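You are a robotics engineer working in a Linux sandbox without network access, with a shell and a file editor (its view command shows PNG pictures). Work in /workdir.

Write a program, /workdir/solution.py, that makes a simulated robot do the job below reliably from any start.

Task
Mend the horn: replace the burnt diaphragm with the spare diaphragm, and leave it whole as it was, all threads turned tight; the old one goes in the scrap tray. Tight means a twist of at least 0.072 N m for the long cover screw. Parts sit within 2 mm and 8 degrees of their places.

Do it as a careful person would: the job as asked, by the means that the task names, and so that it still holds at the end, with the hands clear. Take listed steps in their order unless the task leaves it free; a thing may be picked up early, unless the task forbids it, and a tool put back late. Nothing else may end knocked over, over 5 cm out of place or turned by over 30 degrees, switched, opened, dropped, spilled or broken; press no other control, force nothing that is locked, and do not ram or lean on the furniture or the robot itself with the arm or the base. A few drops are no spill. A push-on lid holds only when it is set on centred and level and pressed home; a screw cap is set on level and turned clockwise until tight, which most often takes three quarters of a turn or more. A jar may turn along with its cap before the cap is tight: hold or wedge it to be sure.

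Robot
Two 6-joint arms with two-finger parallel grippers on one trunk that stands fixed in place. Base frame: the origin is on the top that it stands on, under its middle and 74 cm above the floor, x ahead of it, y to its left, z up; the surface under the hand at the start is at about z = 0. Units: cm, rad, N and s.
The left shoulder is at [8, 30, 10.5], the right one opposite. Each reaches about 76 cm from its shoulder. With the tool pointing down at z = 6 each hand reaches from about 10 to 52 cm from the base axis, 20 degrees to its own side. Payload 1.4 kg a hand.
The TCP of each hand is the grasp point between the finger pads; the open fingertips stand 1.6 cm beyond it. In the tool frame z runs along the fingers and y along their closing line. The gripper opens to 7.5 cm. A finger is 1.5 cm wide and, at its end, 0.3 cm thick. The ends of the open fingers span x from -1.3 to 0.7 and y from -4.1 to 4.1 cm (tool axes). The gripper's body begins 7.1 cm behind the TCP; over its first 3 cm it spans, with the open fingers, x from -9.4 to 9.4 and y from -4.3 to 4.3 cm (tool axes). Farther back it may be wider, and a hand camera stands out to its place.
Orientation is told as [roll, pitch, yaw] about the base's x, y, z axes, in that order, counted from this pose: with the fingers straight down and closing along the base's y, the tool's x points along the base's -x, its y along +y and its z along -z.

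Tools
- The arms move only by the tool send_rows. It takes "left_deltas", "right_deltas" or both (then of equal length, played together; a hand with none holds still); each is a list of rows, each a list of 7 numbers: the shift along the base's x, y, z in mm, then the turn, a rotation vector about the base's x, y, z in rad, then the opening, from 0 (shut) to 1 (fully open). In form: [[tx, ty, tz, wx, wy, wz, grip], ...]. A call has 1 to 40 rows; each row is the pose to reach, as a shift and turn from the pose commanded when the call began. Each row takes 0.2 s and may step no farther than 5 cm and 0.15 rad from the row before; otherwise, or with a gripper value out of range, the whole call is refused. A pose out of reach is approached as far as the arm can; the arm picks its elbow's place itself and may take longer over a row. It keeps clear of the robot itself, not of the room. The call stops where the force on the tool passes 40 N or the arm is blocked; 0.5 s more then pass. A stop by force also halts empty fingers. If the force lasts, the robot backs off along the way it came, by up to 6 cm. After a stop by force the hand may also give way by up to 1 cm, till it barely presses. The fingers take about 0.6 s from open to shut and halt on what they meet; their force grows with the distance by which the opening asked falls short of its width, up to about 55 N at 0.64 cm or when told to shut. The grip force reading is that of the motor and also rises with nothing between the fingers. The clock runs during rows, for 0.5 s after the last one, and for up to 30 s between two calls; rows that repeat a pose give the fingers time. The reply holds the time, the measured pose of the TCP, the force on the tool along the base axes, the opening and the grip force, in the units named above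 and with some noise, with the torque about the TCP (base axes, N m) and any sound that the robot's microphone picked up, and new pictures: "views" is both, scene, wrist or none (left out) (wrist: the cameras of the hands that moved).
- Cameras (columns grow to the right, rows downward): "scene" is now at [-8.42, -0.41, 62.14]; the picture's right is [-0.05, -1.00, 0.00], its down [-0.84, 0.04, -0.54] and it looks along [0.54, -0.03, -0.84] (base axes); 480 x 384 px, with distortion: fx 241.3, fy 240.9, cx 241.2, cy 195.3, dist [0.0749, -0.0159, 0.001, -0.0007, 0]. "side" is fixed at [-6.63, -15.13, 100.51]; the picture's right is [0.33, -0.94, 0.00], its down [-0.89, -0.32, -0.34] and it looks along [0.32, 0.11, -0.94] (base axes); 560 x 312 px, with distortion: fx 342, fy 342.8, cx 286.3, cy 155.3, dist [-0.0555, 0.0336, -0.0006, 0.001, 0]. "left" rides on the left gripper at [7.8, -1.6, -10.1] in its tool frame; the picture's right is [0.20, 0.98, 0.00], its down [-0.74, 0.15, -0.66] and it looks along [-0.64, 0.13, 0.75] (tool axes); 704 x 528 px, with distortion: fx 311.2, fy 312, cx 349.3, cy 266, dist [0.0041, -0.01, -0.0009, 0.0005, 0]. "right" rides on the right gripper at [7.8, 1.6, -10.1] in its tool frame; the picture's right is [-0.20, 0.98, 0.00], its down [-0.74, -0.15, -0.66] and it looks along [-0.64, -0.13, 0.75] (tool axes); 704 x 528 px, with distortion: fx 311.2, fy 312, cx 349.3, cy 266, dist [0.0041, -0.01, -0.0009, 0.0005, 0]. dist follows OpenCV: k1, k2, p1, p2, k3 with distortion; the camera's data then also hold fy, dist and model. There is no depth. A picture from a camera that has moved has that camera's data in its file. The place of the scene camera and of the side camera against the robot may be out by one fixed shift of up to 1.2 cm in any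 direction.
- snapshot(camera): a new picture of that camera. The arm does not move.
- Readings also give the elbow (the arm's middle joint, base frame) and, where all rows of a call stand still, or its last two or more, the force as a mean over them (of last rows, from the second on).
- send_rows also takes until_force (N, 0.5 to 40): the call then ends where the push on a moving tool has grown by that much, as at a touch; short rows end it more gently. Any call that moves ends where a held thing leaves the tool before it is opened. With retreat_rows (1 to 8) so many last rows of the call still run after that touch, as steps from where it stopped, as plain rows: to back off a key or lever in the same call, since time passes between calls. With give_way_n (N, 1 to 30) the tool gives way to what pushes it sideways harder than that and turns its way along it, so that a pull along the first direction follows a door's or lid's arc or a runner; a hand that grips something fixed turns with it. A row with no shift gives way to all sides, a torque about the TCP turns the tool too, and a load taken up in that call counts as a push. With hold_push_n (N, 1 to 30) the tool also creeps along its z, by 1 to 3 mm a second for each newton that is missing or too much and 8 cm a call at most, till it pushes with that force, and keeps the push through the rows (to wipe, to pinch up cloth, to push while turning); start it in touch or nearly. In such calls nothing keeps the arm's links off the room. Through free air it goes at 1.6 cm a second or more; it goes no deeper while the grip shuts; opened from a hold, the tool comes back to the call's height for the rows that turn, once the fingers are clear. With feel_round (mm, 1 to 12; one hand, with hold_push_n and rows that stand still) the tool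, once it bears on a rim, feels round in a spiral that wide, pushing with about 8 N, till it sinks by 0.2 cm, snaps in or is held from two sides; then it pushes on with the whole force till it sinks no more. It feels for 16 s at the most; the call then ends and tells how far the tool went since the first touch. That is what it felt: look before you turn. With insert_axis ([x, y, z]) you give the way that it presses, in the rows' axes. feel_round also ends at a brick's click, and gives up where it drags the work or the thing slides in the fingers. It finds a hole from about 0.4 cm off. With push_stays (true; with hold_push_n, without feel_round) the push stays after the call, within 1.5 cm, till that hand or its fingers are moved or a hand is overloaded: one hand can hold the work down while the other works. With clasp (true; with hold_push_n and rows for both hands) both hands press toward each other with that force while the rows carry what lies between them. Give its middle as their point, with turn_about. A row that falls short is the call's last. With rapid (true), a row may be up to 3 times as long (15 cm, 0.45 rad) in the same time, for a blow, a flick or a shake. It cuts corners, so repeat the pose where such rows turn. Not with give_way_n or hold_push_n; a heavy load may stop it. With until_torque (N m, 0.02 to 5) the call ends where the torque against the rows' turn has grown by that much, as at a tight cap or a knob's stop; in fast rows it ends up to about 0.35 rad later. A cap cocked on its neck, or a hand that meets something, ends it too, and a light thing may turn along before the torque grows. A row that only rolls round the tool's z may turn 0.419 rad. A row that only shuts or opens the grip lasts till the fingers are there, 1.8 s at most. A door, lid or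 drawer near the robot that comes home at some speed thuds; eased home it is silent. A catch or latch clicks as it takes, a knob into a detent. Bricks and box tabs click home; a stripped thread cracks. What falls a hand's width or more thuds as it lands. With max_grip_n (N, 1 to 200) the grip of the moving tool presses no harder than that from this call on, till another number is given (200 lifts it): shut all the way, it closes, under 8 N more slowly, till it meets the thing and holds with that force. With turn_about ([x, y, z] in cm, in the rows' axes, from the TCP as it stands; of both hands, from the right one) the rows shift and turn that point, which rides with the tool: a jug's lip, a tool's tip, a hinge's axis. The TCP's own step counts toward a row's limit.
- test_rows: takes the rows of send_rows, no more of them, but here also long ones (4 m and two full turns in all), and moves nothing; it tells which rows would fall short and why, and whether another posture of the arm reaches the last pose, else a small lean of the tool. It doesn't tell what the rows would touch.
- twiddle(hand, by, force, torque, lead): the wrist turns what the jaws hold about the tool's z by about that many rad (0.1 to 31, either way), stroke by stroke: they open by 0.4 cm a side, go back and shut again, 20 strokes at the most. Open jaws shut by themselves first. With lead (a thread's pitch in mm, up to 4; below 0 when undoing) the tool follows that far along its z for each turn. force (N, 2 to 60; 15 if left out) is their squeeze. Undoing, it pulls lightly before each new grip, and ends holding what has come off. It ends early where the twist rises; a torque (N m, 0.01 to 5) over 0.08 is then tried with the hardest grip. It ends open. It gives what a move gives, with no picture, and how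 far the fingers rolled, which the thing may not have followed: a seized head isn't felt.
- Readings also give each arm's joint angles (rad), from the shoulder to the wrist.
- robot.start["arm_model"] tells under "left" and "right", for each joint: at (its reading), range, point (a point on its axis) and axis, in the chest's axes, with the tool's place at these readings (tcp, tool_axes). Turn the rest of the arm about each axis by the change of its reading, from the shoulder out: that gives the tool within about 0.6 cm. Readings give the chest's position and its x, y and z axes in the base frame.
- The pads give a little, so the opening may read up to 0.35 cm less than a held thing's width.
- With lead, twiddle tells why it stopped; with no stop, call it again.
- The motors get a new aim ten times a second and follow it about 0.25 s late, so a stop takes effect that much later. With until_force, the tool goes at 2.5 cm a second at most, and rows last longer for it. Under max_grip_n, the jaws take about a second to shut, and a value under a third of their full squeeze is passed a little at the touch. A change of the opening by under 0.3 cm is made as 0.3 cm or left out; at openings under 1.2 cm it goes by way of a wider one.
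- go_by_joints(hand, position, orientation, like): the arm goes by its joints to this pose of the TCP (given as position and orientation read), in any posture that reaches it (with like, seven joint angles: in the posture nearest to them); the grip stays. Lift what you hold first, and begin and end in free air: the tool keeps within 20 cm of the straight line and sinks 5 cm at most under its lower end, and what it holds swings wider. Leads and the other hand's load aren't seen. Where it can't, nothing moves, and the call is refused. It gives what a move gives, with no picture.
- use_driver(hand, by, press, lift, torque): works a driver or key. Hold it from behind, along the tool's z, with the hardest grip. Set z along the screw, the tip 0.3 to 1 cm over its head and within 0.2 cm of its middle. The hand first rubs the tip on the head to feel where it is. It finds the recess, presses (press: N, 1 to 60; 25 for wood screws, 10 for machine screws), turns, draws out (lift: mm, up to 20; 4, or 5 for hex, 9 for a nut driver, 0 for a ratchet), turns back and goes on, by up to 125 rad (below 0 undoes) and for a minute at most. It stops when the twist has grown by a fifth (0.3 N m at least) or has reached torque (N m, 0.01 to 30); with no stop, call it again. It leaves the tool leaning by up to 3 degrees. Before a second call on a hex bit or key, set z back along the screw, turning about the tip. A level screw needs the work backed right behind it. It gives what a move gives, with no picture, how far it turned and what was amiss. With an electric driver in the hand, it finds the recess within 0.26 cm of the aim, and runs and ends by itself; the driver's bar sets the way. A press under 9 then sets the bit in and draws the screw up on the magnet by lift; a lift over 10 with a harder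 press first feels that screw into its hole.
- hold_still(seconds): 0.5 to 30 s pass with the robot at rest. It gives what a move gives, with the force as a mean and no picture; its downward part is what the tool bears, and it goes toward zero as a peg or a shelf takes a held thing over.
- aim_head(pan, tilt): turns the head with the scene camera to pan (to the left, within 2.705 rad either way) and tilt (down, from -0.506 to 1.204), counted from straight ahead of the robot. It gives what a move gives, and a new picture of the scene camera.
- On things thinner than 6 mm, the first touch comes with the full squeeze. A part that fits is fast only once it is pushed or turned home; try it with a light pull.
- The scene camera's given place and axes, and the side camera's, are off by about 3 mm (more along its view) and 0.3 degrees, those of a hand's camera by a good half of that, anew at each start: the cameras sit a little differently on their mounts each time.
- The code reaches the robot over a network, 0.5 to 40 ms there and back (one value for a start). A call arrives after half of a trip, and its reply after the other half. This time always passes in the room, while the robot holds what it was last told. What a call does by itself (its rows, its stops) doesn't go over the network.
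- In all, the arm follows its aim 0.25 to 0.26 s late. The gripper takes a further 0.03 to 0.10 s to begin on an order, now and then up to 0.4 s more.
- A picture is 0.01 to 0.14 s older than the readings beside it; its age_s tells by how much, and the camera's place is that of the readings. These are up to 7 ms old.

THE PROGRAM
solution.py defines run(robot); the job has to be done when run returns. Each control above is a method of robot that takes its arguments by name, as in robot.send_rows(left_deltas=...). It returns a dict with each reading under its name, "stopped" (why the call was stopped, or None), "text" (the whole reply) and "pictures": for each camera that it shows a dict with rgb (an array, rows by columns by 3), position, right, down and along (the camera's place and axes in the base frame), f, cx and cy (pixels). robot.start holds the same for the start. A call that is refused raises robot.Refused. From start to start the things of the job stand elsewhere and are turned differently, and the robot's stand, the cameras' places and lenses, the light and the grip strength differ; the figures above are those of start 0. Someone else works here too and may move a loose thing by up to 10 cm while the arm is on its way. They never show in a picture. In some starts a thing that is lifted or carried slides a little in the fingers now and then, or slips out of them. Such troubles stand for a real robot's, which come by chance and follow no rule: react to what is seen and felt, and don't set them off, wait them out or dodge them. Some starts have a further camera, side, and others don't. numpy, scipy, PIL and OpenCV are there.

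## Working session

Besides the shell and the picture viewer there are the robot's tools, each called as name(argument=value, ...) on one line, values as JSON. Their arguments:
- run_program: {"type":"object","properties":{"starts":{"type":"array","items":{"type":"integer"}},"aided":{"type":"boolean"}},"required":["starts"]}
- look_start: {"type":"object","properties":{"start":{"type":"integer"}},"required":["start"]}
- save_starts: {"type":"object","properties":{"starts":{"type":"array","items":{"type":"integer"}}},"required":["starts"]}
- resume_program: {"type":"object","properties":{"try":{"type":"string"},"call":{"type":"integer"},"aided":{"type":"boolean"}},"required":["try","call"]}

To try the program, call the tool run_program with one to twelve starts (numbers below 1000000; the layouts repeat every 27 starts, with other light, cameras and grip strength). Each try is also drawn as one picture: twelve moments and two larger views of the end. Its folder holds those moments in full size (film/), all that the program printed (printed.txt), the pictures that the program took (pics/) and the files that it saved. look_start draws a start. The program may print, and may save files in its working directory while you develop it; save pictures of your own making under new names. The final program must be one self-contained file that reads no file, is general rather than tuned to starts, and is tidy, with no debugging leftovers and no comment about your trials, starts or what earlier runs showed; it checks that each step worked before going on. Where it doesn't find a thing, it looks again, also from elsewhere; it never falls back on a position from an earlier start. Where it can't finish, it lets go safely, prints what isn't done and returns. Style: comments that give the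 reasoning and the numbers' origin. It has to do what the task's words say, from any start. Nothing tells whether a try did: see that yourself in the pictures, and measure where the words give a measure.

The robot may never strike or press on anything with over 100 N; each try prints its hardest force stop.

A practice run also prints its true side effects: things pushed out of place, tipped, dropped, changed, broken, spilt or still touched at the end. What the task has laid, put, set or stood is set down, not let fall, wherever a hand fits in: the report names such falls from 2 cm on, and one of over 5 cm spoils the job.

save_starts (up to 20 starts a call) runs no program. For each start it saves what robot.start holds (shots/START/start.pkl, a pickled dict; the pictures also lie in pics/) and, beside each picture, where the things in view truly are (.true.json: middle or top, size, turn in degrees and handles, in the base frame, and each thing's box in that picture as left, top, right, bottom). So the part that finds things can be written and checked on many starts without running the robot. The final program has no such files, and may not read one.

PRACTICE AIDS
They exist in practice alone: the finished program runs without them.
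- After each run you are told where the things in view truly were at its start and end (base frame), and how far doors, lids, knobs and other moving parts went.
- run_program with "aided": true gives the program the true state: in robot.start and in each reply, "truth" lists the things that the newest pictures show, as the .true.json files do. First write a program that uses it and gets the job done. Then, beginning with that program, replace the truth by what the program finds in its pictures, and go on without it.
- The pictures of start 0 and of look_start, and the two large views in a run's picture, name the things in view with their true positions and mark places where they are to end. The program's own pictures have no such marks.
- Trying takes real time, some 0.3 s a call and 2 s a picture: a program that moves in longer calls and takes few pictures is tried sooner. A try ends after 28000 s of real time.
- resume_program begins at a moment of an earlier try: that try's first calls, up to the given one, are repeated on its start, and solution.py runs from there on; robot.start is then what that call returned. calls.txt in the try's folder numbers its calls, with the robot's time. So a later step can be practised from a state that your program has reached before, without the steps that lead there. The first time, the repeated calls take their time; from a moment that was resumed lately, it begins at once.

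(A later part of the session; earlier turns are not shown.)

run_program(starts=[55,82,58,85,112,63,64,100,101,102,103,104], aided=true)

```text
start 55: the program ran to its end; ended at 1111 s after 754 calls; force stops 0; side effects: none; picture: runs/071_start55/film.png
truly, at the start (base frame, cm): spare diaphragm middle [18.3, -1.4, 0.8], turned -55.0 degrees; blue driver cover middle [33.2, -5.0, 9.8], turned -90.0 degrees; scrap top [33.8, 23.0, 0.4], turned -90.0 degrees; way bar (green end pushed in: it drives in; red: o middle [36.8, -36.1, 10.8], slid to -0.5 (shut -0.5, open 0.5); electric cross screwdriver middle [36.6, -36.3, 15.9], turned -66.0 degrees; electric cross screwdriver shaft middle [36.2, -36.4, 5.5], turned to 0.1 degrees (shut 0.0, open 360.0); tool block middle [39.6, -38.9, 3.5], turned -37.0 degrees; scrap tray middle [33.8, 23.0, 1.5], turned -90.0 degrees; pink packing pad middle [23.3, -23.0, 0.4], turned -90.0 degrees; spirit bottle middle [18.3, -33.0, 4.1], turned -91.0 degrees; screw block middle [21.8, 11.0, 1.3], turned -90.0 degrees; speaker horn middle [32.8, -5.0, 4.2], turned -90.0 degrees; leaflet middle [55.0, -6.4, 13.3], turned -89.0 degrees
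truly, at the end (base frame, cm): spare diaphragm middle [32.5, -5.2, 8.6], turned -95.0 degrees; blue driver cover middle [32.9, -5.3, 9.8], turned -93.0 degrees; long cover screw middle [36.5, -5.4, 9.0], turned -51.0 degrees; long cover screw middle [30.6, -1.5, 9.0], turned 66.0 degrees; long cover screw middle [30.2, -8.6, 9.0], turned -4.0 degrees; burnt diaphragm middle [33.8, 22.9, 1.2], turned -52.0 degrees; scrap top [33.9, 23.0, 0.4], turned -90.0 degrees; electric cross screwdriver middle [36.3, -36.7, 15.9], turned -66.0 degrees; way bar (green end pushed in: it drives in; red: o middle [35.7, -36.8, 10.8], slid to 0.5 (shut -0.5, open 0.5); spirit bottle middle [18.3, -33.0, 4.1], turned -91.0 degrees; electric cross screwdriver shaft middle [36.2, -36.4, 5.5], turned to 8919.7 degrees (shut 0.0, open 360.0); cross screwdriver middle [43.0, -41.5, 10.1], turned -37.0 degrees; pink packing pad middle [23.3, -23.0, 0.4], turned -90.0 degrees; tool block middle [39.6, -38.9, 3.5], turned -37.0 degrees; scrap tray middle [33.9, 23.0, 1.5], turned -90.0 degrees; screw block middle [21.8, 11.0, 1.3], turned -90.0 degrees
truly, parts that move: way bar (green end pushed in: it drives in; red: o slides from -5 (shut) to 5 (open) mm: -5 at the start, -5 to 5 on the way, 5 at the end; electric cross screwdriver shaft turns from 0 (shut) to 360 (open) degrees: 0.1 at the start, 0.1 to 14751.5 on the way, 8919.7 at the end
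[end] -0.2
[turn] driver [  2.   0.  -0.  -2.  -0. -29.] ERR [-12.4 -16.2  -0.2] mm tilt [-0.5  0.9]
   !! STOPPED 576 send_rows stopped in row 8 (left hand): the held thing left the tool; the commanded pose is now the measured one
the cover slipped out of the left hand; looking for it
=== DONE call 754 t 1111.4 real 1548
X 0 M 1 pick False 0 seat False 6 sink 6 run_driver 6 hunt 1

start 82: the program ran to its end; ended at 793 s after 509 calls; force stops 0; side effects: none; picture: runs/071_start82/film.png
truly, at the start (base frame, cm): spare diaphragm middle [18.3, -1.4, 0.8], turned -55.0 degrees; blue driver cover middle [33.2, -5.0, 9.8], turned -90.0 degrees; scrap top [33.8, 23.0, 0.4], turned -90.0 degrees; way bar (green end pushed in: it drives in; red: o middle [36.8, -36.2, 10.8], slid to -0.5 (shut -0.5, open 0.5); electric cross screwdriver middle [36.4, -36.3, 15.9], turned -73.0 degrees; electric cross screwdriver shaft middle [36.1, -36.3, 5.5], turned to 0.1 degrees (shut 0.0, open 360.0); cross screwdriver middle [42.9, -41.5, 10.1], turned -37.0 degrees; tool block middle [39.5, -38.9, 3.5], turned -37.0 degrees; scrap tray middle [33.8, 23.0, 1.5], turned -90.0 degrees; pink packing pad middle [23.3, -23.0, 0.4], turned -90.0 degrees; spirit bottle middle [18.3, -33.0, 4.1], turned -91.0 degrees; screw block middle [21.8, 11.0, 1.3], turned -90.0 degrees; speaker horn middle [32.8, -5.0, 4.2], turned -90.0 degrees; leaflet middle [55.0, -6.4, 13.3], turned -89.0 degrees
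truly, at the end (base frame, cm): spare diaphragm middle [32.7, -5.0, 8.6], turned -90.0 degrees; blue driver cover middle [33.1, -5.1, 9.8], turned -90.0 degrees; long cover screw middle [36.8, -5.1, 9.0], turned -133.0 degrees; long cover screw middle [30.7, -1.5, 9.0], turned 162.0 degrees; long cover screw middle [30.6, -8.6, 9.0], turned -13.0 degrees; burnt diaphragm middle [34.0, 22.9, 1.2], turned -52.0 degrees; scrap top [33.9, 23.0, 0.4], turned -90.0 degrees; electric cross screwdriver middle [36.3, -36.5, 15.9], turned -66.0 degrees; way bar (green end pushed in: it drives in; red: o middle [35.7, -36.6, 10.9], slid to 0.5 (shut -0.5, open 0.5); spirit bottle middle [18.3, -33.0, 4.1], turned -91.0 degrees; electric cross screwdriver shaft middle [36.1, -36.3, 5.5], turned to 8924.3 degrees (shut 0.0, open 360.0); cross screwdriver middle [42.8, -41.5, 10.1], turned -37.0 degrees; pink packing pad middle [23.3, -23.0, 0.4], turned -90.0 degrees; tool block middle [39.5, -38.9, 3.5], turned -37.0 degrees; scrap tray middle [33.9, 23.0, 1.5], turned -90.0 degrees; screw block middle [21.8, 11.0, 1.3], turned -90.0 degrees
truly, parts that move: way bar (green end pushed in: it drives in; red: o slides from -5 (shut) to 5 (open) mm: -5 at the start, -5 to 5 on the way, 5 at the end; electric cross screwdriver shaft turns from 0 (shut) to 360 (open) degrees: 0.1 at the start, 0.1 to 14800.9 on the way, 8924.3 at the end
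[end] 0.2
[turn] driver [  2.  -0.  -0.  -2.  -0. -36.] ERR [-11.7 -12.   -0.1] mm tilt [-0.3  0.9]
=== DONE call 509 t 792.8 real 1171
X 0 M 1 pick False 0 seat False 0 sink 6 run_driver 6 hunt 1

start 58: the program ran to its end; ended at 1151 s after 729 calls; force stops 0; side effects: none; picture: runs/071_start58/film.png
truly, at the start (base frame, cm): spare diaphragm middle [14.6, -21.0, 0.8], turned 101.0 degrees; blue driver cover middle [28.2, -15.0, 9.8], turned -90.0 degrees; long cover screw middle [31.9, -15.0, 9.0], turned -90.0 degrees; scrap top [28.8, 13.0, 0.4], turned -90.0 degrees; leaflet middle [51.2, -16.9, 13.3], turned -97.0 degrees; speaker horn middle [27.8, -15.0, 4.2], turned -90.0 degrees; scrap tray middle [28.8, 13.0, 1.5], turned -90.0 degrees; cross screwdriver middle [42.1, -45.2, 10.1], turned -4.0 degrees; electric cross screwdriver middle [33.9, -44.6, 15.9], turned -4.0 degrees; tool block middle [38.0, -44.9, 3.5], turned -4.0 degrees; pink packing pad middle [18.3, -33.0, 0.4], turned -90.0 degrees; spirit bottle middle [13.3, -43.0, 4.1], turned -91.0 degrees; screw block middle [16.8, 1.0, 1.3], turned -90.0 degrees
truly, at the end (base frame, cm): spare diaphragm middle [26.2, -15.6, 8.6], turned -104.0 degrees; blue driver cover middle [26.6, -15.7, 9.8], turned -101.0 degrees; long cover screw middle [30.2, -16.4, 9.0], turned -136.0 degrees; long cover screw middle [24.9, -11.7, 9.0], turned 79.0 degrees; long cover screw middle [23.5, -18.7, 9.0], turned -140.0 degrees; burnt diaphragm middle [29.2, 12.8, 1.2], turned -64.0 degrees; scrap top [28.8, 13.0, 0.4], turned -90.0 degrees; electric cross screwdriver middle [34.0, -44.9, 15.9], turned -4.0 degrees; way bar (green end pushed in: it drives in; red: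 o middle [33.9, -45.3, 10.8], slid to 0.5 (shut -0.5, open 0.5); pink packing pad middle [18.3, -33.0, 0.4], turned -90.0 degrees; speaker horn middle [26.2, -15.6, 4.2], turned -102.0 degrees; cross screwdriver middle [42.1, -45.2, 10.1], turned -3.0 degrees; electric cross screwdriver shaft middle [33.8, -44.7, 5.5], turned to 9205.6 degrees (shut 0.0, open 360.0); spirit bottle middle [13.3, -43.0, 4.1], turned -91.0 degrees; tool block middle [38.0, -44.9, 3.5], turned -3.0 degrees; scrap tray middle [28.8, 13.0, 1.5], turned -90.0 degrees
truly, parts that move: way bar (green end pushed in: it drives in; red: o slides from -5 (shut) to 5 (open) mm: -5 at the start, -5 to 5 on the way, 5 at the end; electric cross screwdriver shaft turns from 0 (shut) to 360 (open) degrees: 0.1 at the start, 0.1 to 15262.4 on the way, 9205.6 at the end
[end] -0.8
   !! STOPPED 40 send_rows stopped in row 20 (right hand): the held thing left the tool; the commanded pose is now the measured one
the spare diaphragm slipped out of the right hand; looking for it
[turn] horn [-82.  26.   0.  -0.   0. -92.] ERR [-14.1   2.4   1. ] mm yaw -0 tilt 0
=== DONE call 729 t 1150.7 real 1716
X 3 M 1 pick False 0 seat False 0 sink 11 run_driver 10 hunt 0

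start 85: the program ran to its end; ended at 1001 s after 663 calls; force stops 0; side effects: none; picture: runs/071_start85/film.png
truly, at the start (base frame, cm): spare diaphragm middle [14.6, -21.0, 0.8], turned 101.0 degrees; blue driver cover middle [28.2, -15.0, 9.8], turned -90.0 degrees; long cover screw middle [31.9, -15.0, 9.0], turned -90.0 degrees; scrap top [28.8, 13.0, 0.4], turned -90.0 degrees; leaflet middle [51.2, -16.9, 13.3], turned -97.0 degrees; speaker horn middle [27.8, -15.0, 4.2], turned -90.0 degrees; scrap tray middle [28.8, 13.0, 1.5], turned -90.0 degrees; cross screwdriver middle [42.1, -45.2, 10.1], turned -4.0 degrees; electric cross screwdriver middle [33.9, -44.6, 15.9], turned -4.0 degrees; tool block middle [38.0, -44.9, 3.5], turned -4.0 degrees; pink packing pad middle [18.3, -33.0, 0.4], turned -90.0 degrees; spirit bottle middle [13.3, -43.0, 4.1], turned -91.0 degrees; screw block middle [16.8, 1.0, 1.3], turned -90.0 degrees
truly, at the end (base frame, cm): spare diaphragm middle [27.4, -15.1, 8.6], turned -97.0 degrees; blue driver cover middle [27.8, -15.1, 9.8], turned -94.0 degrees; long cover screw middle [31.5, -15.5, 9.0], turned 95.0 degrees; long cover screw middle [25.7, -11.4, 9.0], turned -172.0 degrees; long cover screw middle [25.1, -18.5, 9.0], turned -13.0 degrees; burnt diaphragm middle [29.4, 12.9, 1.2], turned -63.0 degrees; scrap top [28.9, 12.9, 0.4], turned -90.0 degrees; electric cross screwdriver middle [34.0, -44.7, 15.9], turned -4.0 degrees; way bar (green end pushed in: it drives in; red: o middle [33.8, -45.2, 10.8], slid to 0.5 (shut -0.5, open 0.5); pink packing pad middle [18.3, -33.0, 0.4], turned -90.0 degrees; speaker horn middle [27.4, -15.1, 4.2], turned -95.0 degrees; electric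 cross screwdriver shaft middle [33.8, -44.7, 5.5], turned to 9585.3 degrees (shut 0.0, open 360.0); cross screwdriver middle [42.1, -45.2, 10.1], turned -3.0 degrees; spirit bottle middle [13.3, -43.0, 4.1], turned -91.0 degrees; tool block middle [38.0, -44.9, 3.5], turned -3.0 degrees; scrap tray middle [28.9, 12.9, 1.5], turned -90.0 degrees
truly, parts that move: way bar (green end pushed in: it drives in; red: o slides from -5 (shut) to 5 (open) mm: -5 at the start, -5 to 5 on the way, 5 at the end; electric cross screwdriver shaft turns from 0 (shut) to 360 (open) degrees: 0.1 at the start, 0.1 to 15559.6 on the way, 9585.3 at the end
[end] 0.2
=== DONE call 663 t 1001.1 real 1417
X 1 M 1 pick False 0 seat False 0 sink 12 run_driver 10 hunt 0

start 112: the program ran to its end; ended at 1015 s after 685 calls; force stops 0; side effects: none; picture: runs/071_start112/film.png
truly, at the start (base frame, cm): spare diaphragm middle [14.6, -21.0, 0.8], turned 101.0 degrees; blue driver cover middle [28.2, -15.0, 9.8], turned -90.0 degrees; long cover screw middle [31.9, -15.0, 9.0], turned -90.0 degrees; scrap top [28.8, 13.0, 0.4], turned -90.0 degrees; leaflet middle [51.2, -16.9, 13.3], turned -97.0 degrees; speaker horn middle [27.8, -15.0, 4.2], turned -90.0 degrees; scrap tray middle [28.8, 13.0, 1.5], turned -90.0 degrees; cross screwdriver middle [42.1, -45.2, 10.1], turned -4.0 degrees; tool block middle [38.0, -44.9, 3.5], turned -4.0 degrees; pink packing pad middle [18.3, -33.0, 0.4], turned -90.0 degrees; spirit bottle middle [13.3, -43.0, 4.1], turned -91.0 degrees; screw block middle [16.8, 1.0, 1.3], turned -90.0 degrees
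truly, at the end (base frame, cm): spare diaphragm middle [27.5, -15.0, 8.6], turned -96.0 degrees; blue driver cover middle [28.0, -15.1, 9.8], turned -95.0 degrees; long cover screw middle [31.6, -15.5, 9.0], turned -88.0 degrees; long cover screw middle [25.9, -11.3, 9.0], turned -1.0 degrees; burnt diaphragm middle [29.0, 13.1, 1.2], turned -64.0 degrees; scrap top [28.8, 13.0, 0.4], turned -90.0 degrees; electric cross screwdriver middle [33.9, -44.9, 15.9], turned -3.0 degrees; way bar (green end pushed in: it drives in; red: o middle [33.8, -45.3, 10.8], slid to 0.5 (shut -0.5, open 0.5); pink packing pad middle [18.3, -33.0, 0.4], turned -90.0 degrees; speaker horn middle [27.5, -15.1, 4.2], turned -96.0 degrees; electric cross screwdriver shaft middle [33.8, -44.7, 5.5], turned to 8586.4 degrees (shut 0.0, open 360.0); cross screwdriver middle [42.1, -45.2, 10.1], turned -4.0 degrees; spirit bottle middle [13.3, -43.0, 4.1], turned -91.0 degrees; tool block middle [38.0, -44.9, 3.5], turned -4.0 degrees; scrap tray middle [28.8, 13.0, 1.5], turned -90.0 degrees; leaflet middle [51.2, -16.9, 13.3], turned -97.0 degrees
truly, parts that move: way bar (green end pushed in: it drives in; red: o slides from -5 (shut) to 5 (open) mm: -5 at the start, -5 to 5 on the way, 5 at the end; electric cross screwdriver shaft turns from 0 (shut) to 360 (open) degrees: 0.1 at the start, 0.1 to 14476.2 on the way, 8586.4 at the end
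[end] -1.3
=== DONE call 685 t 1015.0 real 1468
X 0 M 2 pick False 0 seat False 0 sink 12 run_driver 10 hunt 0

start 63: the program ran to its end; ended at 882 s after 580 calls; force stops 0; side effects: none; picture: runs/071_start63/film.png
truly, at the start (base frame, cm): spare diaphragm middle [40.1, -13.5, 0.8], turned -74.0 degrees; blue driver cover middle [28.2, -10.0, 9.8], turned -90.0 degrees; scrap top [28.8, 18.0, 0.4], turned -90.0 degrees; cross screwdriver middle [32.8, -46.6, 10.1], turned -29.0 degrees; scrap tray middle [28.8, 18.0, 1.5], turned -90.0 degrees; tool block middle [29.2, -44.6, 3.5], turned -29.0 degrees; leaflet middle [57.0, -12.4, 13.3], turned -87.0 degrees; speaker horn middle [27.8, -10.0, 4.2], turned -90.0 degrees; pink packing pad middle [18.3, -28.0, 0.4], turned -90.0 degrees; spirit bottle middle [13.3, -38.0, 4.1], turned -91.0 degrees; screw block middle [16.8, 6.0, 1.3], turned -90.0 degrees
truly, at the end (base frame, cm): spare diaphragm middle [27.7, -10.0, 8.6], turned -90.0 degrees; blue driver cover middle [28.1, -10.0, 9.8], turned -91.0 degrees; long cover screw middle [31.8, -10.1, 9.0], turned -112.0 degrees; long cover screw middle [25.7, -6.5, 9.0], turned -42.0 degrees; long cover screw middle [25.6, -13.6, 9.0], turned -166.0 degrees; burnt diaphragm middle [29.2, 17.8, 1.2], turned -56.0 degrees; scrap top [29.0, 17.9, 0.4], turned -90.0 degrees; electric cross screwdriver middle [25.7, -42.6, 15.9], turned -28.0 degrees; way bar (green end pushed in: it drives in; red: o middle [25.4, -43.0, 10.8], slid to 0.5 (shut -0.5, open 0.5); cross screwdriver middle [32.8, -46.6, 10.1], turned -29.0 degrees; electric cross screwdriver shaft middle [25.5, -42.5, 5.5], turned to 6920.4 degrees (shut 0.0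, open 360.0); spirit bottle middle [13.3, -38.0, 4.1], turned -91.0 degrees; pink packing pad middle [18.3, -28.0, 0.4], turned -90.0 degrees; tool block middle [29.2, -44.6, 3.5], turned -29.0 degrees; scrap tray middle [29.0, 17.9, 1.5], turned -90.0 degrees; speaker horn middle [27.7, -10.0, 4.2], turned -91.0 degrees
truly, parts that move: way bar (green end pushed in: it drives in; red: o slides from -5 (shut) to 5 (open) mm: -5 at the start, -5 to 5 on the way, 5 at the end; electric cross screwdriver shaft turns from 0 (shut) to 360 (open) degrees: 0.1 at the start, 0.1 to 12705 on the way, 6920.4 at the end
[end] -1.0
=== DONE call 580 t 882.4 real 1246
X 0 M 0 pick False 0 seat False 1 sink 7 run_driver 6 hunt 0

start 64: the program ran to its end; ended at 781 s after 505 calls; force stops 0; side effects: none; picture: runs/071_start64/film.png
truly, at the start (base frame, cm): spare diaphragm middle [47.8, -8.3, 0.8], turned 86.0 degrees; blue driver cover middle [33.2, -15.0, 9.8], turned -90.0 degrees; long cover screw middle [36.9, -15.0, 9.0], turned -90.0 degrees; scrap top [33.8, 13.0, 0.4], turned -90.0 degrees; speaker horn middle [32.8, -15.0, 4.2], turned -90.0 degrees; cross screwdriver middle [45.6, -37.6, 10.1], turned 15.0 degrees; way bar (green end pushed in: it drives in; red: o middle [37.5, -39.2, 10.8], slid to -0.5 (shut -0.5, open 0.5); electric cross screwdriver middle [37.6, -39.7, 15.9], turned 15.0 degrees; tool block middle [41.7, -38.7, 3.5], turned 15.0 degrees; electric cross screwdriver shaft middle [37.6, -39.8, 5.5], turned to 0.1 degrees (shut 0.0, open 360.0); scrap tray middle [33.8, 13.0, 1.5], turned -90.0 degrees; pink packing pad middle [23.3, -33.0, 0.4], turned -90.0 degrees; leaflet middle [63.2, -15.0, 13.3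], turned -90.0 degrees; spirit bottle middle [18.3, -43.0, 4.1], turned -91.0 degrees; screw block middle [21.8, 1.0, 1.3], turned -90.0 degrees
truly, at the end (base frame, cm): spare diaphragm middle [32.6, -15.0, 8.6], turned -92.0 degrees; blue driver cover middle [33.0, -15.0, 9.8], turned -91.0 degrees; long cover screw middle [36.7, -15.2, 9.0], turned -17.0 degrees; long cover screw middle [30.7, -11.5, 9.0], turned 115.0 degrees; burnt diaphragm middle [34.2, 12.8, 1.2], turned -62.0 degrees; scrap top [33.9, 12.9, 0.4], turned -90.0 degrees; electric cross screwdriver middle [37.9, -40.0, 15.9], turned 15.0 degrees; way bar (green end pushed in: it drives in; red: o middle [37.9, -40.4, 10.8], slid to 0.5 (shut -0.5, open 0.5); pink packing pad middle [23.3, -33.0, 0.4], turned -90.0 degrees; cross screwdriver middle [45.6, -37.6, 10.1], turned 15.0 degrees; spirit bottle middle [18.3, -43.0, 4.1], turned -91.0 degrees; electric cross screwdriver shaft middle [37.6, -39.8, 5.5], turned to 8351.3 degrees (shut 0.0, open 360.0); speaker horn middle [32.6, -15.1, 4.2], turned -92.0 degrees; tool block middle [41.7, -38.7, 3.5], turned 15.0 degrees; scrap tray middle [33.9, 12.9, 1.5], turned -90.0 degrees; screw block middle [21.8, 1.0, 1.3], turned -90.0 degrees
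truly, parts that move: way bar (green end pushed in: it drives in; red: o slides from -5 (shut) to 5 (open) mm: -5 at the start, -5 to 5 on the way, 5 at the end; electric cross screwdriver shaft turns from 0 (shut) to 360 (open) degrees: 0.1 at the start, 0.1 to 14145.9 on the way, 8351.3 at the end
[end] -0.2
=== DONE call 505 t 781.0 real 1123
X 0 M 0 pick False 0 seat False 0 sink 6 run_driver 6 hunt 0

start 100: the program ran to its end; ended at 1041 s after 759 calls; force stops 0; side effects: none; picture: runs/071_start100/film.png
truly, at the start (base frame, cm): spare diaphragm middle [17.8, -15.3, 0.8], turned 49.0 degrees; blue driver cover middle [38.2, -10.0, 9.8], turned -90.0 degrees; scrap top [38.8, 18.0, 0.4], turned -90.0 degrees; scrap tray middle [38.8, 18.0, 1.5], turned -90.0 degrees; pink packing pad middle [28.3, -28.0, 0.4], turned -90.0 degrees; way bar (green end pushed in: it drives in; red: o middle [39.3, -46.9, 10.8], slid to -0.5 (shut -0.5, open 0.5); cross screwdriver middle [47.5, -45.6, 10.1], turned 13.0 degrees; electric cross screwdriver middle [39.5, -47.3, 15.9], turned 13.0 degrees; electric cross screwdriver shaft middle [39.4, -47.4, 5.5], turned to 0.1 degrees (shut 0.0, open 360.0); tool block middle [43.5, -46.5, 3.5], turned 13.0 degrees; spirit bottle middle [23.3, -38.0, 4.1], turned -91.0 degrees; speaker horn middle [37.8, -10.0, 4.2], turned -90.0 degrees; screw block middle [26.8, 6.0, 1.3], turned -90.0 degrees; leaflet middle [60.5, -3.6, 13.3], turned -83.0 degrees
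truly, at the end (base frame, cm): spare diaphragm middle [37.6, -10.0, 8.6], turned -94.0 degrees; blue driver cover middle [38.0, -10.0, 9.8], turned -92.0 degrees; long cover screw middle [41.6, -10.2, 9.0], turned -107.0 degrees; long cover screw middle [35.6, -6.4, 9.0], turned 146.0 degrees; long cover screw middle [35.3, -13.5, 9.0], turned -41.0 degrees; burnt diaphragm middle [39.3, 17.9, 1.2], turned -58.0 degrees; scrap top [38.9, 18.0, 0.4], turned -90.0 degrees; spirit bottle middle [23.3, -38.0, 4.1], turned -91.0 degrees; electric cross screwdriver middle [39.7, -47.6, 15.9], turned 13.0 degrees; pink packing pad middle [28.3, -28.0, 0.4], turned -90.0 degrees; way bar (green end pushed in: it drives in; red: o middle [39.6, -48.0, 10.8], slid to 0.5 (shut -0.5, open 0.5); scrap tray middle [38.9, 18.0, 1.5], turned -90.0 degrees; cross screwdriver middle [47.5, -45.6, 10.1], turned 13.0 degrees; electric cross screwdriver shaft middle [39.4, -47.5, 5.5], turned to 7932.7 degrees (shut 0.0, open 360.0); speaker horn middle [37.5, -10.0, 4.2], turned -92.0 degrees; screw block middle [26.8, 6.0, 1.3], turned -90.0 degrees
truly, parts that move: way bar (green end pushed in: it drives in; red: o slides from -5 (shut) to 5 (open) mm: -5 at the start, -5 to 5 on the way, 5 at the end; electric cross screwdriver shaft turns from 0 (shut) to 360 (open) degrees: 0.1 at the start, 0.1 to 13744.6 on the way, 7932.7 at the end
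[end] -0.9
=== DONE call 759 t 1040.8 real 1482
X 3 M 1 pick False 1 seat False 1 sink 10 run_driver 6 hunt 0

start 101: the program ran to its end; ended at 1087 s after 712 calls; force stops 0; side effects: none; picture: runs/071_start101/film.png
truly, at the start (base frame, cm): spare diaphragm middle [28.4, -26.1, 1.6], turned -121.0 degrees; blue driver cover middle [28.2, -10.0, 9.8], turned -90.0 degrees; scrap top [28.8, 18.0, 0.4], turned -90.0 degrees; way bar (green end pushed in: it drives in; red: o middle [32.8, -41.6, 10.8], slid to -0.5 (shut -0.5, open 0.5); electric cross screwdriver middle [32.6, -42.0, 15.9], turned -29.0 degrees; pink packing pad middle [29.7, -28.4, 0.4], turned -117.0 degrees; electric cross screwdriver shaft middle [32.5, -42.0, 5.5], turned to 0.1 degrees (shut 0.0, open 360.0); cross screwdriver middle [39.8, -46.2, 10.1], turned -29.0 degrees; tool block middle [36.2, -44.1, 3.5], turned -29.0 degrees; scrap tray middle [28.8, 18.0, 1.5], turned -90.0 degrees; speaker horn middle [27.8, -10.0, 4.2], turned -90.0 degrees; leaflet middle [52.2, -7.2, 13.3], turned -81.0 degrees; spirit bottle middle [13.3, -38.0, 4.1], turned -91.0 degrees; screw block middle [16.8, 6.0, 1.3], turned -90.0 degrees
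truly, at the end (base frame, cm): spare diaphragm middle [25.9, -10.0, 8.6], turned -105.0 degrees; blue driver cover middle [26.4, -10.1, 9.8], turned -103.0 degrees; long cover screw middle [29.9, -11.0, 9.0], turned -126.0 degrees; long cover screw middle [24.9, -6.0, 9.0], turned 60.0 degrees; long cover screw middle [23.1, -12.9, 9.0], turned -69.0 degrees; burnt diaphragm middle [29.3, 17.6, 1.2], turned -58.0 degrees; scrap top [29.0, 17.9, 0.4], turned -90.0 degrees; electric cross screwdriver middle [32.6, -42.3, 15.9], turned -29.0 degrees; way bar (green end pushed in: it drives in; red: o middle [32.3, -42.6, 10.8], slid to 0.5 (shut -0.5, open 0.5); electric cross screwdriver shaft middle [32.5, -42.1, 5.5], turned to 9167.4 degrees (shut 0.0, open 360.0); spirit bottle middle [13.3, -38.0, 4.1], turned -91.0 degrees; pink packing pad middle [29.7, -28.4, 0.4], turned -117.0 degrees; cross screwdriver middle [39.8, -46.2, 10.1], turned -29.0 degrees; speaker horn middle [26.0, -10.0, 4.2], turned -105.0 degrees; tool block middle [36.2, -44.1, 3.5], turned -29.0 degrees; scrap tray middle [29.0, 17.9, 1.5], turned -90.0 degrees
truly, parts that move: way bar (green end pushed in: it drives in; red: o slides from -5 (shut) to 5 (open) mm: -5 at the start, -5 to 5 on the way, 5 at the end; electric cross screwdriver shaft turns from 0 (shut) to 360 (open) degrees: 0.1 at the start, 0.1 to 15274.3 on the way, 9167.4 at the end
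[end] 0.4
   !! STOPPED 377 send_rows stopped in row 5 (left hand): the held thing left the tool; the commanded pose is now the measured one
the cover slipped out of the left hand; looking for it
[turn] horn [ -84.   38.    0.   -0.    0. -107.] ERR [-5.4 -8.5  0.3] mm yaw -0 tilt 0
=== DONE call 712 t 1086.7 real 1647
X 1 M 1 pick False 0 seat False 0 sink 12 run_driver 8 hunt 0

start 102: the program ran to its end; ended at 768 s after 508 calls; force stops 0; side effects: none; picture: runs/071_start102/film.png
truly, at the start (base frame, cm): spare diaphragm middle [19.5, -12.7, 0.8], turned -147.0 degrees; blue driver cover middle [38.2, -10.0, 9.8], turned -90.0 degrees; long cover screw middle [41.9, -10.0, 9.0], turned -90.0 degrees; long cover screw middle [35.8, -13.6, 9.0], turned -90.0 degrees; scrap top [38.8, 18.0, 0.4], turned -90.0 degrees; way bar (green end pushed in: it drives in; red: o middle [41.7, -33.0, 10.8], slid to -0.5 (shut -0.5, open 0.5); electric cross screwdriver middle [41.6, -33.4, 15.9], turned -20.0 degrees; electric cross screwdriver shaft middle [41.5, -33.5, 5.5], turned to 0.1 degrees (shut 0.0, open 360.0); speaker horn middle [37.8, -10.0, 4.2], turned -90.0 degrees; scrap tray middle [38.8, 18.0, 1.5], turned -90.0 degrees; tool block middle [45.4, -34.9, 3.5], turned -20.0 degrees; pink packing pad middle [28.3, -28.0, 0.4], turned -90.0 degrees; cross screwdriver middle [49.3, -36.3, 10.1], turned -20.0 degrees; spirit bottle middle [23.3, -38.0, 4.1], turned -91.0 degrees; screw block middle [26.8, 6.0, 1.3], turned -90.0 degrees; leaflet middle [68.2, -10.0, 13.3], turned -90.0 degrees
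truly, at the end (base frame, cm): spare diaphragm middle [37.7, -10.0, 8.6], turned -89.0 degrees; blue driver cover middle [38.1, -10.1, 9.8], turned -91.0 degrees; long cover screw middle [41.8, -10.1, 9.0], turned 162.0 degrees; long cover screw middle [35.7, -6.5, 9.0], turned 11.0 degrees; long cover screw middle [35.6, -13.6, 9.0], turned -122.0 degrees; burnt diaphragm middle [39.0, 18.0, 1.2], turned -58.0 degrees; scrap top [38.8, 18.0, 0.4], turned -90.0 degrees; electric cross screwdriver middle [41.6, -33.7, 15.9], turned -19.0 degrees; way bar (green end pushed in: it drives in; red: o middle [41.4, -34.1, 10.8], slid to 0.5 (shut -0.5, open 0.5); spirit bottle middle [23.3, -38.0, 4.1], turned -91.0 degrees; pink packing pad middle [28.3, -28.0, 0.4], turned -90.0 degrees; electric cross screwdriver shaft middle [41.5, -33.6, 5.5], turned to 6878.6 degrees (shut 0.0, open 360.0); cross screwdriver middle [49.3, -36.3, 10.1], turned -20.0 degrees; scrap tray middle [38.8, 18.0, 1.5], turned -90.0 degrees; tool block middle [45.4, -35.0, 3.5], turned -20.0 degrees; speaker horn middle [37.7, -10.1, 4.2], turned -91.0 degrees
truly, parts that move: way bar (green end pushed in: it drives in; red: o slides from -5 (shut) to 5 (open) mm: -5 at the start, -5 to 5 on the way, 5 at the end; electric cross screwdriver shaft turns from 0 (shut) to 360 (open) degrees: 0.1 at the start, 0.1 to 12780 on the way, 6878.6 at the end
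[end] 0.1
=== DONE call 508 t 768.0 real 1129
X 0 M 0 pick False 0 seat False 1 sink 6 run_driver 6 hunt 0

start 103: the program ran to its end; ended at 791 s after 518 calls; force stops 0; side effects: none; picture: runs/071_start103/film.png
truly, at the start (base frame, cm): spare diaphragm middle [41.1, -32.0, 0.8], turned 137.0 degrees; blue driver cover middle [38.2, -10.0, 9.8], turned -90.0 degrees; scrap top [38.8, 18.0, 0.4], turned -90.0 degrees; way bar (green end pushed in: it drives in; red: o middle [36.9, -42.8, 10.8], slid to -0.5 (shut -0.5, open 0.5); electric cross screwdriver middle [36.8, -43.2, 15.9], turned -21.0 degrees; electric cross screwdriver shaft middle [36.7, -43.3, 5.5], turned to 0.1 degrees (shut 0.0, open 360.0); scrap tray middle [38.8, 18.0, 1.5], turned -90.0 degrees; pink packing pad middle [28.3, -28.0, 0.4], turned -90.0 degrees; cross screwdriver middle [44.5, -46.3, 10.1], turned -21.0 degrees; tool block middle [40.6, -44.8, 3.5], turned -21.0 degrees; spirit bottle middle [23.3, -38.0, 4.1], turned -91.0 degrees; speaker horn middle [37.8, -10.0, 4.2], turned -90.0 degrees; screw block middle [26.8, 6.0, 1.3], turned -90.0 degrees; leaflet middle [61.5, -4.3, 13.3], turned -95.0 degrees
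truly, at the end (base frame, cm): spare diaphragm middle [37.7, -10.0, 8.6], turned -91.0 degrees; blue driver cover middle [38.1, -10.0, 9.8], turned -90.0 degrees; long cover screw middle [41.8, -10.1, 9.0], turned 49.0 degrees; long cover screw middle [35.6, -6.5, 9.0], turned 171.0 degrees; long cover screw middle [35.6, -13.6, 9.0], turned -43.0 degrees; burnt diaphragm middle [37.8, 18.7, 1.2], turned -57.0 degrees; scrap top [38.8, 18.0, 0.4], turned -90.0 degrees; electric cross screwdriver middle [36.7, -43.5, 15.9], turned -20.0 degrees; way bar (green end pushed in: it drives in; red: o middle [36.5, -43.9, 10.8], slid to 0.5 (shut -0.5, open 0.5); spirit bottle middle [23.3, -38.0, 4.1], turned -91.0 degrees; pink packing pad middle [28.3, -28.0, 0.4], turned -90.0 degrees; electric cross screwdriver shaft middle [36.7, -43.3, 5.5], turned to 7931.0 degrees (shut 0.0, open 360.0); cross screwdriver middle [44.5, -46.3, 10.1], turned -21.0 degrees; scrap tray middle [38.8, 18.0, 1.5], turned -90.0 degrees; tool block middle [40.6, -44.8, 3.5], turned -21.0 degrees; speaker horn middle [37.7, -10.0, 4.2], turned -91.0 degrees
truly, parts that move: way bar (green end pushed in: it drives in; red: o slides from -5 (shut) to 5 (open) mm: -5 at the start, -5 to 5 on the way, 5 at the end; electric cross screwdriver shaft turns from 0 (shut) to 360 (open) degrees: 0.1 at the start, 0.1 to 13848.7 on the way, 7931 at the end
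[end] -0.9
=== DONE call 518 t 791.2 real 1154
X 1 M 0 pick False 0 seat False 0 sink 6 run_driver 6 hunt 0

start 104: the program ran to its end; ended at 952 s after 594 calls; force stops 0; side effects: none; picture: runs/071_start104/film.png
truly, at the start (base frame, cm): spare diaphragm middle [13.4, -6.5, 1.4], turned 23.0 degrees; blue driver cover middle [33.2, -5.0, 9.8], turned -90.0 degrees; scrap top [33.8, 23.0, 0.4], turned -90.0 degrees; way bar (green end pushed in: it drives in; red: o middle [33.9, -39.3, 10.8], slid to -0.5 (shut -0.5, open 0.5); electric cross screwdriver middle [33.8, -39.7, 15.9], turned -20.0 degrees; cross screwdriver middle [41.5, -42.7, 10.1], turned -20.0 degrees; electric cross screwdriver shaft middle [33.7, -39.8, 5.5], turned to 0.1 degrees (shut 0.0, open 360.0); scrap tray middle [33.8, 23.0, 1.5], turned -90.0 degrees; tool block middle [37.6, -41.2, 3.5], turned -20.0 degrees; spirit bottle middle [18.3, -33.0, 4.1], turned -91.0 degrees; speaker horn middle [32.8, -5.0, 4.2], turned -90.0 degrees; leaflet middle [58.1, 8.6, 13.3], turned -91.0 degrees; screw block middle [21.8, 11.0, 1.3], turned -90.0 degrees; pink packing pad middle [17.9, -9.0, 0.4], turned -65.0 degrees
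truly, at the end (base frame, cm): spare diaphragm middle [32.7, -5.1, 8.6], turned -92.0 degrees; blue driver cover middle [33.2, -5.0, 9.8], turned -90.0 degrees; long cover screw middle [36.8, -5.1, 9.0], turned -131.0 degrees; long cover screw middle [30.7, -1.5, 9.0], turned -29.0 degrees; long cover screw middle [30.6, -8.6, 9.0], turned -73.0 degrees; burnt diaphragm middle [34.3, 23.1, 1.2], turned -48.0 degrees; scrap top [33.8, 23.0, 0.4], turned -90.0 degrees; electric cross screwdriver middle [33.5, -40.0, 15.9], turned -19.0 degrees; way bar (green end pushed in: it drives in; red: o middle [33.4, -40.3, 10.8], slid to 0.5 (shut -0.5, open 0.5); spirit bottle middle [18.3, -33.0, 4.1], turned -91.0 degrees; electric cross screwdriver shaft middle [33.6, -39.8, 5.5], turned to 7295.5 degrees (shut 0.0, open 360.0); cross screwdriver middle [41.5, -42.6, 10.1], turned -20.0 degrees; scrap tray middle [33.8, 23.0, 1.5], turned -90.0 degrees; tool block middle [37.6, -41.2, 3.5], turned -20.0 degrees; screw block middle [21.8, 11.0, 1.3], turned -90.0 degrees; pink packing pad middle [17.9, -9.0, 0.4], turned -65.0 degrees
truly, parts that move: way bar (green end pushed in: it drives in; red: o slides from -5 (shut) to 5 (open) mm: -5 at the start, -5 to 5 on the way, 5 at the end; electric cross screwdriver shaft turns from 0 (shut) to 360 (open) degrees: 0.1 at the start, 0.1 to 13204.5 on the way, 7295.5 at the end
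[end] -0.2
   !! STOPPED 221 send_rows stopped in row 7 (left hand): the held thing left the tool; the commanded pose is now the measured one
the ring slipped out of the left hand; looking for it
=== DONE call 594 t 952.3 real 1413
X 2 M 1 pick False 1 seat False 0 sink 7 run_driver 6 hunt 1
```

```bash
cd /workdir; cat src/g_job.py src/h_run.py
```

```text
# ---------------------------------------------------------------- the driver and the job

# The hand holds the driver upright by its body, leaning by 55 degrees so as to reach high enough.
HOLD = hand_pose([.5, 0, 15.8], 0, np.radians(55))
WEIGHT = 3.1                # of the driver, from the wrist's force reading
TIGHT, LOOSE = 10.7, 11.1   # the height of a screw's head in either state
RECESS = .3                 # how far the tip sinks into a head


class Job(Fitter):
    """The steps of the repair. The right hand works the driver while the left hand's camera watches."""

    def __init__(self, robot):
        super().__init__(robot)
        self.stood = None       # the driver's pose in the block before it was taken
        self.mouth = None       # the right arm's readings, the hold and the block's pose as the tip left the hole
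        self.anchor = None      # the right arm's readings as the tip came to rest in a screw
        self.swung = np.eye(4)  # how far the driver has moved the horn

    def upright_at(self, tip, yaw):
        """The right hand's pose that has the driver upright with its tip there."""
        return upright(tip, yaw) @ inv(self.driver.local)

    def holster_yaw(self, height):
        """The driver's turn with its tip at that height in the block: up high the hand can't turn far."""
        bearing = self.right.bearing(self.hole())
        swing = wrap(yaw_of(self.block.pose @ self.stood) - bearing)
        return bearing + np.interp(height, (1.4, 7), (swing, np.clip(swing, -.35, .35)))

    def hole(self):
        return apply(self.block.pose, STAND)

    def before_driver(self, back):
        """The hand drawn back that far from its hold, and raised to keep its camera off the arm's shoulder.

        The driver spins freely in its hole, so where the hand can't face it squarely the fingers will turn it.
        """
        for turn in sorted(np.linspace(-.6, .6, 13), key=abs):
            far, near = (self.driver.pose @ turned(turn) @ shift(x=-way, z=.55 * way) @ HOLD for way in (7, back))
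            if self.right.reach(far) is not None:
                return near
        raise GiveUp('the driver is out of reach')

    def take_driver(self):
        arm, driver = self.right, self.driver
        for _ in range(3):
            self.inspect(self.block, arm)
            self.travel(arm, self.before_driver(7))
            self.see(arm, self.block)
            self.see_turn(arm, driver, (0, 0), 90)
            self.travel(arm, self.before_driver(7))
            for back in (3.5, 0, None):
                if driver not in self.see(arm, self.block, driver):
                    break
                if back is not None:
                    arm.go(self.before_driver(back))
            else:
                arm.settle(self.before_driver(0), (.15, .15, .15), .02)
                arm.grip(0, max_grip_n=200)
                if abs(arm.width - 4.16) < .3:
                    break
                arm.grip(7.5)
            arm.go(self.before_driver(7))
        else:
            raise GiveUp('the driver could not be gripped')
        self.stood = driver.local = driver.local @ turned(heading_of(arm.pose) - yaw_of(driver.pose))
        self.take(arm, driver)
        self.see(arm, driver, self.block)
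        place = driver.pose[:2, 3]
        arm.forces['weight'] = (apply(driver.local, 15.5 * UP), WEIGHT * UP)
        for height in (2, 4, 6.3, 9.5):
            arm.go(self.upright_at([*place, height], self.holster_yaw(height)), pace=1)
            if height == 6.3:
                self.mouth = arm.q, driver.local, self.block.pose
        self.see(arm, driver)

    def check_driver(self):
        """Look how the driver sits in the fingers now. Its flat sides only let it slide and swing between them."""
        self.driver.loosen([.1, .02, .1, .003, .015, .003], in_fingers=True)
        self.see(self.right, self.driver)

    def over_screw(self, k, height, offset=(0, 0)):
        tip = apply(self.horn.pose, [*BOLTS[k] + offset, height])
        return self.upright_at(tip, self.right.bearing(tip))

    def tip_from(self, k):
        """Where the driver's tip is: sideways from screw k, and over the table."""
        return apply(inv(self.horn.pose), self.driver.pose[:3, 3]) - [*BOLTS[k], 0]

    def watchpoints(self, k):
        """Two readings of the left arm, the nearer first, that show screw k from well apart."""
        middle, points = apply(self.horn.pose, [*BOLTS[k] / 2, 0]), []
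        for swings in ((.35, .2, 0), (-.7, -.55, -.4)):
            for back, swing in itertools.product((14, 17), swings):
                facing = upright(middle, self.left.bearing(middle) + swing)
                q = self.left.reach(facing @ hand_pose([-back, 0, 17], 0, np.pi / 4))
                if q is not None and self.room(self.left, [q])[0] > 3:
                    points.append(q)
                    break
        if not points:
            raise GiveUp('the left hand has no room to watch the driver')
        return sorted(points, key=lambda q: abs(q - self.left.q).max())

    def watch(self):
        """Refine the horn's and the driver's poses by the left hand's camera; False if either is missed."""
        view = self.picture(self.left)
        return self.fit(view, self.left, self.horn) and self.fit(view, self.left, self.driver)

    def press(self, *forces):
        """Bear down with each force in turn, by aims that lead the anchor by the joints' give."""
        arm, aims = self.right, []
        for force in forces:
            arm.forces['press'] = (self.driver.local[:3, 3], -force * UP)
            aims.append(self.anchor + arm.trim + arm.strain(self.anchor))
        arm.send(aims)
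        # The friction takes a varying part of the force, and so the give varies.
        arm.loosen(.0015)

    def aim_driver(self, k, height, offset):
        """Bring the tip to that height over screw k; False if the horn or the driver isn't seen."""
        arm = self.right
        self.travel(arm, self.over_screw(k, 12.8))
        self.check_driver()
        for number, q in enumerate(self.watchpoints(k)):
            self.travel(self.left, q)
            if not self.watch():
                return False
            if number == 0:
                arm.go(self.over_screw(k, height + .2, offset), pace=.8)
        for _ in range(3):
            arm.settle(self.over_screw(k, height, offset), (.05, .05, .25), .025, self.driver.local[:3, 3])
            if not self.watch():
                return False
            if np.linalg.norm(self.tip_from(k)[:2] - offset) < .08:
                break
        return True

    def on_screw(self, k, within, low, high):
        """Whether the tip is seen within that distance of screw k, in a head that stands between those heights."""
        seen, tip = self.watch(), self.tip_from(k)
        return seen and np.linalg.norm(tip[:2]) < within and low < tip[2] + RECESS < high

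    def run_motor(self, forces):
        """Bear down till the clutch clicks; True if it did, None if the tip slipped off."""
        start = self.driver.pose[:3, 3]
        for force in forces:
            self.press(force, force)
            if 'click' in self.right.reply['text']:
                return True
            if np.linalg.norm((self.driver.pose[:3, 3] - start) * [1, 1, .5]) > .8:
                return None
        return False

    def sink_tip(self, k):
        """Lower the tip into screw k and lean on it lightly."""
        self.right.dip(TIGHT - RECESS - .05 - self.tip_from(k)[2], self.driver.local[:3, 3])
        self.anchor = self.right.q
        self.press(2, 4, 4)

    def run_driver(self, k, tighten):
        """Run the motor with the tip in screw k; True if the screw is then seen tight, or loose."""
        # The motor starts at about 8 N and needs some 4 s for the screw's 4 mm of thread. Going in,
        # the screw draws away from the tip, and the harder push also keeps the horn from turning along.
        clicked = self.run_motor((7, 10, 13, *([17] * 12 if tighten else [15] * 5)))
        if clicked:
            # The clutch lets go at about 0.2 N m. That twist stays in the wrist and would jam the tip.
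            self.anchor = self.anchor + 1.6 * (self.right.q - self.anchor) * [0, 0, 0, 0, 1, 1]
        self.press(13, 10, 7, 5, 5)
        # The push shifts the screw and the cover by their play, about a millimetre each.
        head = TIGHT if tighten else LOOSE
        return clicked is tighten and self.on_screw(k, .45, head - .2, head + .2)

    def draw_tip(self, k):
        """Ease off and lift the tip out of screw k, with a light tug if it sticks."""
        self.press(3, 0, 0)
        for _ in range(3):
            if self.right.dip(12.3 - self.tip_from(k)[2], self.driver.local[:3, 3]) < .7:
                break
            self.anchor = self.right.q
            self.press(-1, -2, 0, 0)

    def drive(self, k, tighten):
        """Run screw k in till it is tight, or out till it is free."""
        top, offset = LOOSE if tighten else TIGHT, np.zeros(2)
        for _ in range(9):
            if not self.aim_driver(k, LOOSE + .35, offset):
                self.park_driver()
                self.inspect(self.horn, self.left)
                continue
            before = self.horn.pose
            self.sink_tip(k)
            # Till the bit has turned into the cross, it may stand nearly as high as the head.
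            landed = self.on_screw(k, .25, TIGHT - .25, top + RECESS - .05)
            # The tip strays much the same way each time it comes down, so the next aim allows for that.
            offset = np.clip(.6 * (offset - self.tip_from(k)[:2]), -.2, .2)
            done = landed and self.run_driver(k, tighten)
            self.draw_tip(k)
            # Any knock on the tip starts the motor for a moment. With a tight screw, that swings the horn round.
            self.see_turn(self.left, self.horn, BOLTS[k], 180)
            self.swung = self.swung @ inv(before) @ self.horn.pose
            if done:
                return
            top = LOOSE
        raise GiveUp(f'screw {k + 1} could not be turned')

    def drive_all(self, tighten):
        self.inspect(self.horn, self.left)
        self.travel(self.left, self.watchpoints(0)[0])
        for k in (2, 0, 1):
            self.drive(k, tighten)
        self.park_driver()

    def park_driver(self):
        self.travel(self.right, self.upright_at([25, -33, 14], -.15))

    def drives_in(self):
        """Whether the way bar's green end is pushed in, which leaves the red end standing out."""
        view = self.picture(self.right)
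        label, shares = labels(view), []
        for colour, side in (('green', 1), ('red', -1)):
            end = [[-.4, side * y, BAR + z] for y in (2.35, 2.55, 2.75) for z in (-.25, 0, .25)]
            u, v = view.pixel(apply(inv(view.pose) @ self.driver.pose, end)).round().astype(int).T
            shares.append(np.mean(label[v.clip(0, len(label) - 1), u] == list(MATERIALS).index(colour)))
        return shares[1] > shares[0]

    def reverse_driver(self):
        """Push the way bar's green end in with the shut fingers of the left hand."""
        left, driver = self.left, self.driver

        def poke(y):
            return driver.pose @ hand_pose([0, y, BAR - .1], -np.pi / 2, 1.3) @ shift(z=-1.9)

        # Here, above everything on the table, the bar points at the left arm and both arms have room.
        self.stand_back(left)
        self.travel(self.right, self.upright_at([26, -14, 15], .45))
        for _ in range(4):
            self.check_driver()
            if self.drives_in():
                break
            self.travel(left, poke(12))
            left.grip(7.5)
            self.see(left, driver)
            left.grip(0, max_grip_n=20)
            left.go(poke(5))
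            self.see(left, driver)
            left.settle(poke(4), (.15, .15, .15), .04, 1.9 * UP)
            # The soft arms give by about 2 cm before the bar snaps over.
            away = poke(12)
            for pose in [poke(y) for y in np.arange(3.2, -.5, -.6)]:
                left.go(pose, pace=.5)
                if 'click' in left.reply['text']:
                    break
            left.go(away)
            left.trim[:] = 0
        else:
            raise GiveUp('the driver could not be set to drive in')
        left.grip(7.5)
        self.park_driver()

    def return_driver(self):
        """Stand the driver in its hole again, feeling for the hole with the tip."""
        arm, driver = self.right, self.driver
        self.inspect(self.block, arm)
        self.check_driver()
        # Going back to the readings at which the tip left the hole cancels the arm's errors.
        q, local, block = self.mouth
        moved = np.linalg.norm(self.hole() - apply(block, STAND)) > 1
        place = (self.hole() if moved else apply(arm.truly(q)[0], local[:3, 3]))[:2]
        self.travel(arm, self.upright_at([*place, 9.5], self.holster_yaw(9.5)))
        self.check_driver()
        # The hole takes a tip that is 3 mm off, so tries 4 mm apart leave no gaps.
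        tip = driver.local[:3, 3]
        for offset in [(0, 0), *circle(.4, 6), *circle(.8, 12)]:
            entry = self.upright_at([*place + offset, 6.8], self.holster_yaw(7))
            arm.settle(arm.above(entry, .9, tip), (.1, .1, .25), .025, tip)
            arm.dip(5.6 - driver.pose[2, 3], tip)
            if driver.pose[2, 3] < 6.2:
                break
            arm.dip(7.8 - driver.pose[2, 3], tip)
        else:
            raise GiveUp('the hole in the tool block was not found')
        place = driver.pose[:2, 3]
        for height in (4, 2.5, 1.4):
            arm.go(self.upright_at([*place, height], self.holster_yaw(height)), pace=.8)
        # A push on the tip starts the motor, so it is let go just short of the hole's bottom.
        arm.dip(STAND[2] + .2 - driver.pose[2, 3], tip)
        if driver.pose[2, 3] > 2:
            raise GiveUp('the driver does not go down into its hole')
        away = self.before_driver(7)
        driver.hand_to(self.block)
        arm.let_go(7.5)
        arm.go(away)

    def handle(self, part, attempt):
        """Persist at a part; if the left hand alone can't get at it, the right one parts with the driver to help."""
        try:
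            self.persist(part, attempt)
        except GiveUp:
            if part.holder is not None:
                raise
            self.return_driver()
            self.persist(part, attempt)
            self.take_driver()
            self.park_driver()

    def open_horn(self):
        for part in (self.ring, self.burnt):
            part.put(shift(z=PARTS[part.name].seat), [.1, .1, .02, .003, .003, .03], self.horn)
        for _ in range(2):
            with contextlib.suppress(HeldDown):
                return self.handle(self.cover, self.park_part)
            self.drive_all(False)
        self.handle(self.cover, self.park_part)

    def close_horn(self):
        # Only in its place do the screws drop into their threads, so a cover that they hold needs no second try.
        with contextlib.suppress(HeldDown):
            self.handle(self.cover, self.install)

    def straighten_horn(self):
        """If the driver has swung the horn by over 15 degrees or 2.5 cm, slide it back by its cover."""
        arm, horn, cover = self.left, self.horn, self.cover
        home = horn.pose @ inv(self.swung)
        for _ in range(7):
            miss = gap(horn.pose, home)
            if abs(miss[5]) < .26 and np.linalg.norm(miss[:2]) < 2.5:
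                return
            # The hand turns by 0.9 rad at most, as far to one side of its arm as to the other.
            goal = blend(horn.pose, home, .9 / max(abs(miss[5]), .9))
            heading = arm.bearing(horn.pose[:3, 3]) - yaw_of(blend(horn.pose, goal, .5))
            options = [(arm, heading + swing, tilt) for swing in (0, -.3, .3) for tilt in (.6, .75)]
            grips = [grip for grip in self.grips(cover, options, cover.pose)
                     if arm.reach(shift(z=4) @ goal @ cover.local @ grip.pose) is not None]
            if grips and self.approach(cover, grips[0]):
                arm.grip(0, max_grip_n=40)
                arm.held, arm.held_width = horn, arm.width
                horn.hand_to(arm)
                with contextlib.suppress(Dropped):
                    for share in (1 / 3, 1 / 2, 1):
                        arm.go(blend(horn.pose, goal, share) @ inv(horn.local), pace=1)
                horn.put(upright([*horn.pose[:2, 3], 0], yaw_of(horn.pose)), FLAT + NUDGE)
                arm.let_go(7.5)
            arm.dip(3)
            self.inspect(horn, arm)
        raise GiveUp('the horn could not be slid back')

    def put_down(self, arm):
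        """Lay what a hand holds on a free spot of the table; the driver is laid on its side."""
        thing = arm.held
        rest = frame(rot([0, 1.5, 0]), 2.5 * UP) @ shift(z=-16) if thing is self.driver else np.eye(4)
        for spot, turn in itertools.product(self.spots(self.ring), (0, .8, -.8, 1.5, -1.5)):
            place = upright(spot, arm.bearing(spot) - heading_of(inv(thing.local)) + turn) @ rest
            q = arm.reach(shift(z=3) @ place @ inv(thing.local))
            if q is not None and self.room(arm, [q])[0] > 2:
                self.travel(arm, q)
                arm.dip(-3.3)
                break
        thing.hand_to(None)
        arm.let_go(7.5)
        arm.dip(5)

    def free_hand(self, arm):
        if arm.held is self.driver:
            with contextlib.suppress(GiveUp):
                self.return_driver()
        if arm.held:
            self.put_down(arm)

    def clear_hands(self):
        for arm in self.arms:
            self.travel(arm, arm.folded(0))

    def steps(self):
        return [
            ('find the things', self.survey),
            ('lay the spare diaphragm ready', lambda: self.persist(self.spare, self.make_ready)),
            ('take the driver', self.take_driver),
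            ('undo the cover screws', lambda: self.drive_all(False)),
            ('take off the cover', self.open_horn),
            ('take out the ring', lambda: self.handle(self.ring, self.park_part)),
            ('lay the burnt diaphragm in the scrap tray', lambda: self.handle(self.burnt, self.scrap)),
            ('put in the spare diaphragm', lambda: self.handle(self.spare, self.install)),
            ('put in the ring', lambda: self.handle(self.ring, self.install)),
            ('put on the cover', self.close_horn),
            ('set the driver to drive in', self.reverse_driver),
            ('tighten the cover screws', lambda: self.drive_all(True)),
            ('put the driver back', self.return_driver),
            ('set the horn straight', self.straighten_horn),
            ('take the hands away', self.clear_hands)]


def run(robot):
    job = Job(robot)
    steps = job.steps()
    for number, (_, step) in enumerate(steps):
        try:
            step()
        except (GiveUp, robot.Refused, np.linalg.LinAlgError) as trouble:
            print(f'Stopped: {trouble}. Not done:', '; '.join(name for name, _ in steps[number:]))
            break
    else:
        return
    for arm in job.arms:
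        with contextlib.suppress(GiveUp, robot.Refused):
            job.free_hand(arm)
            job.travel(arm, arm.folded(0))
```

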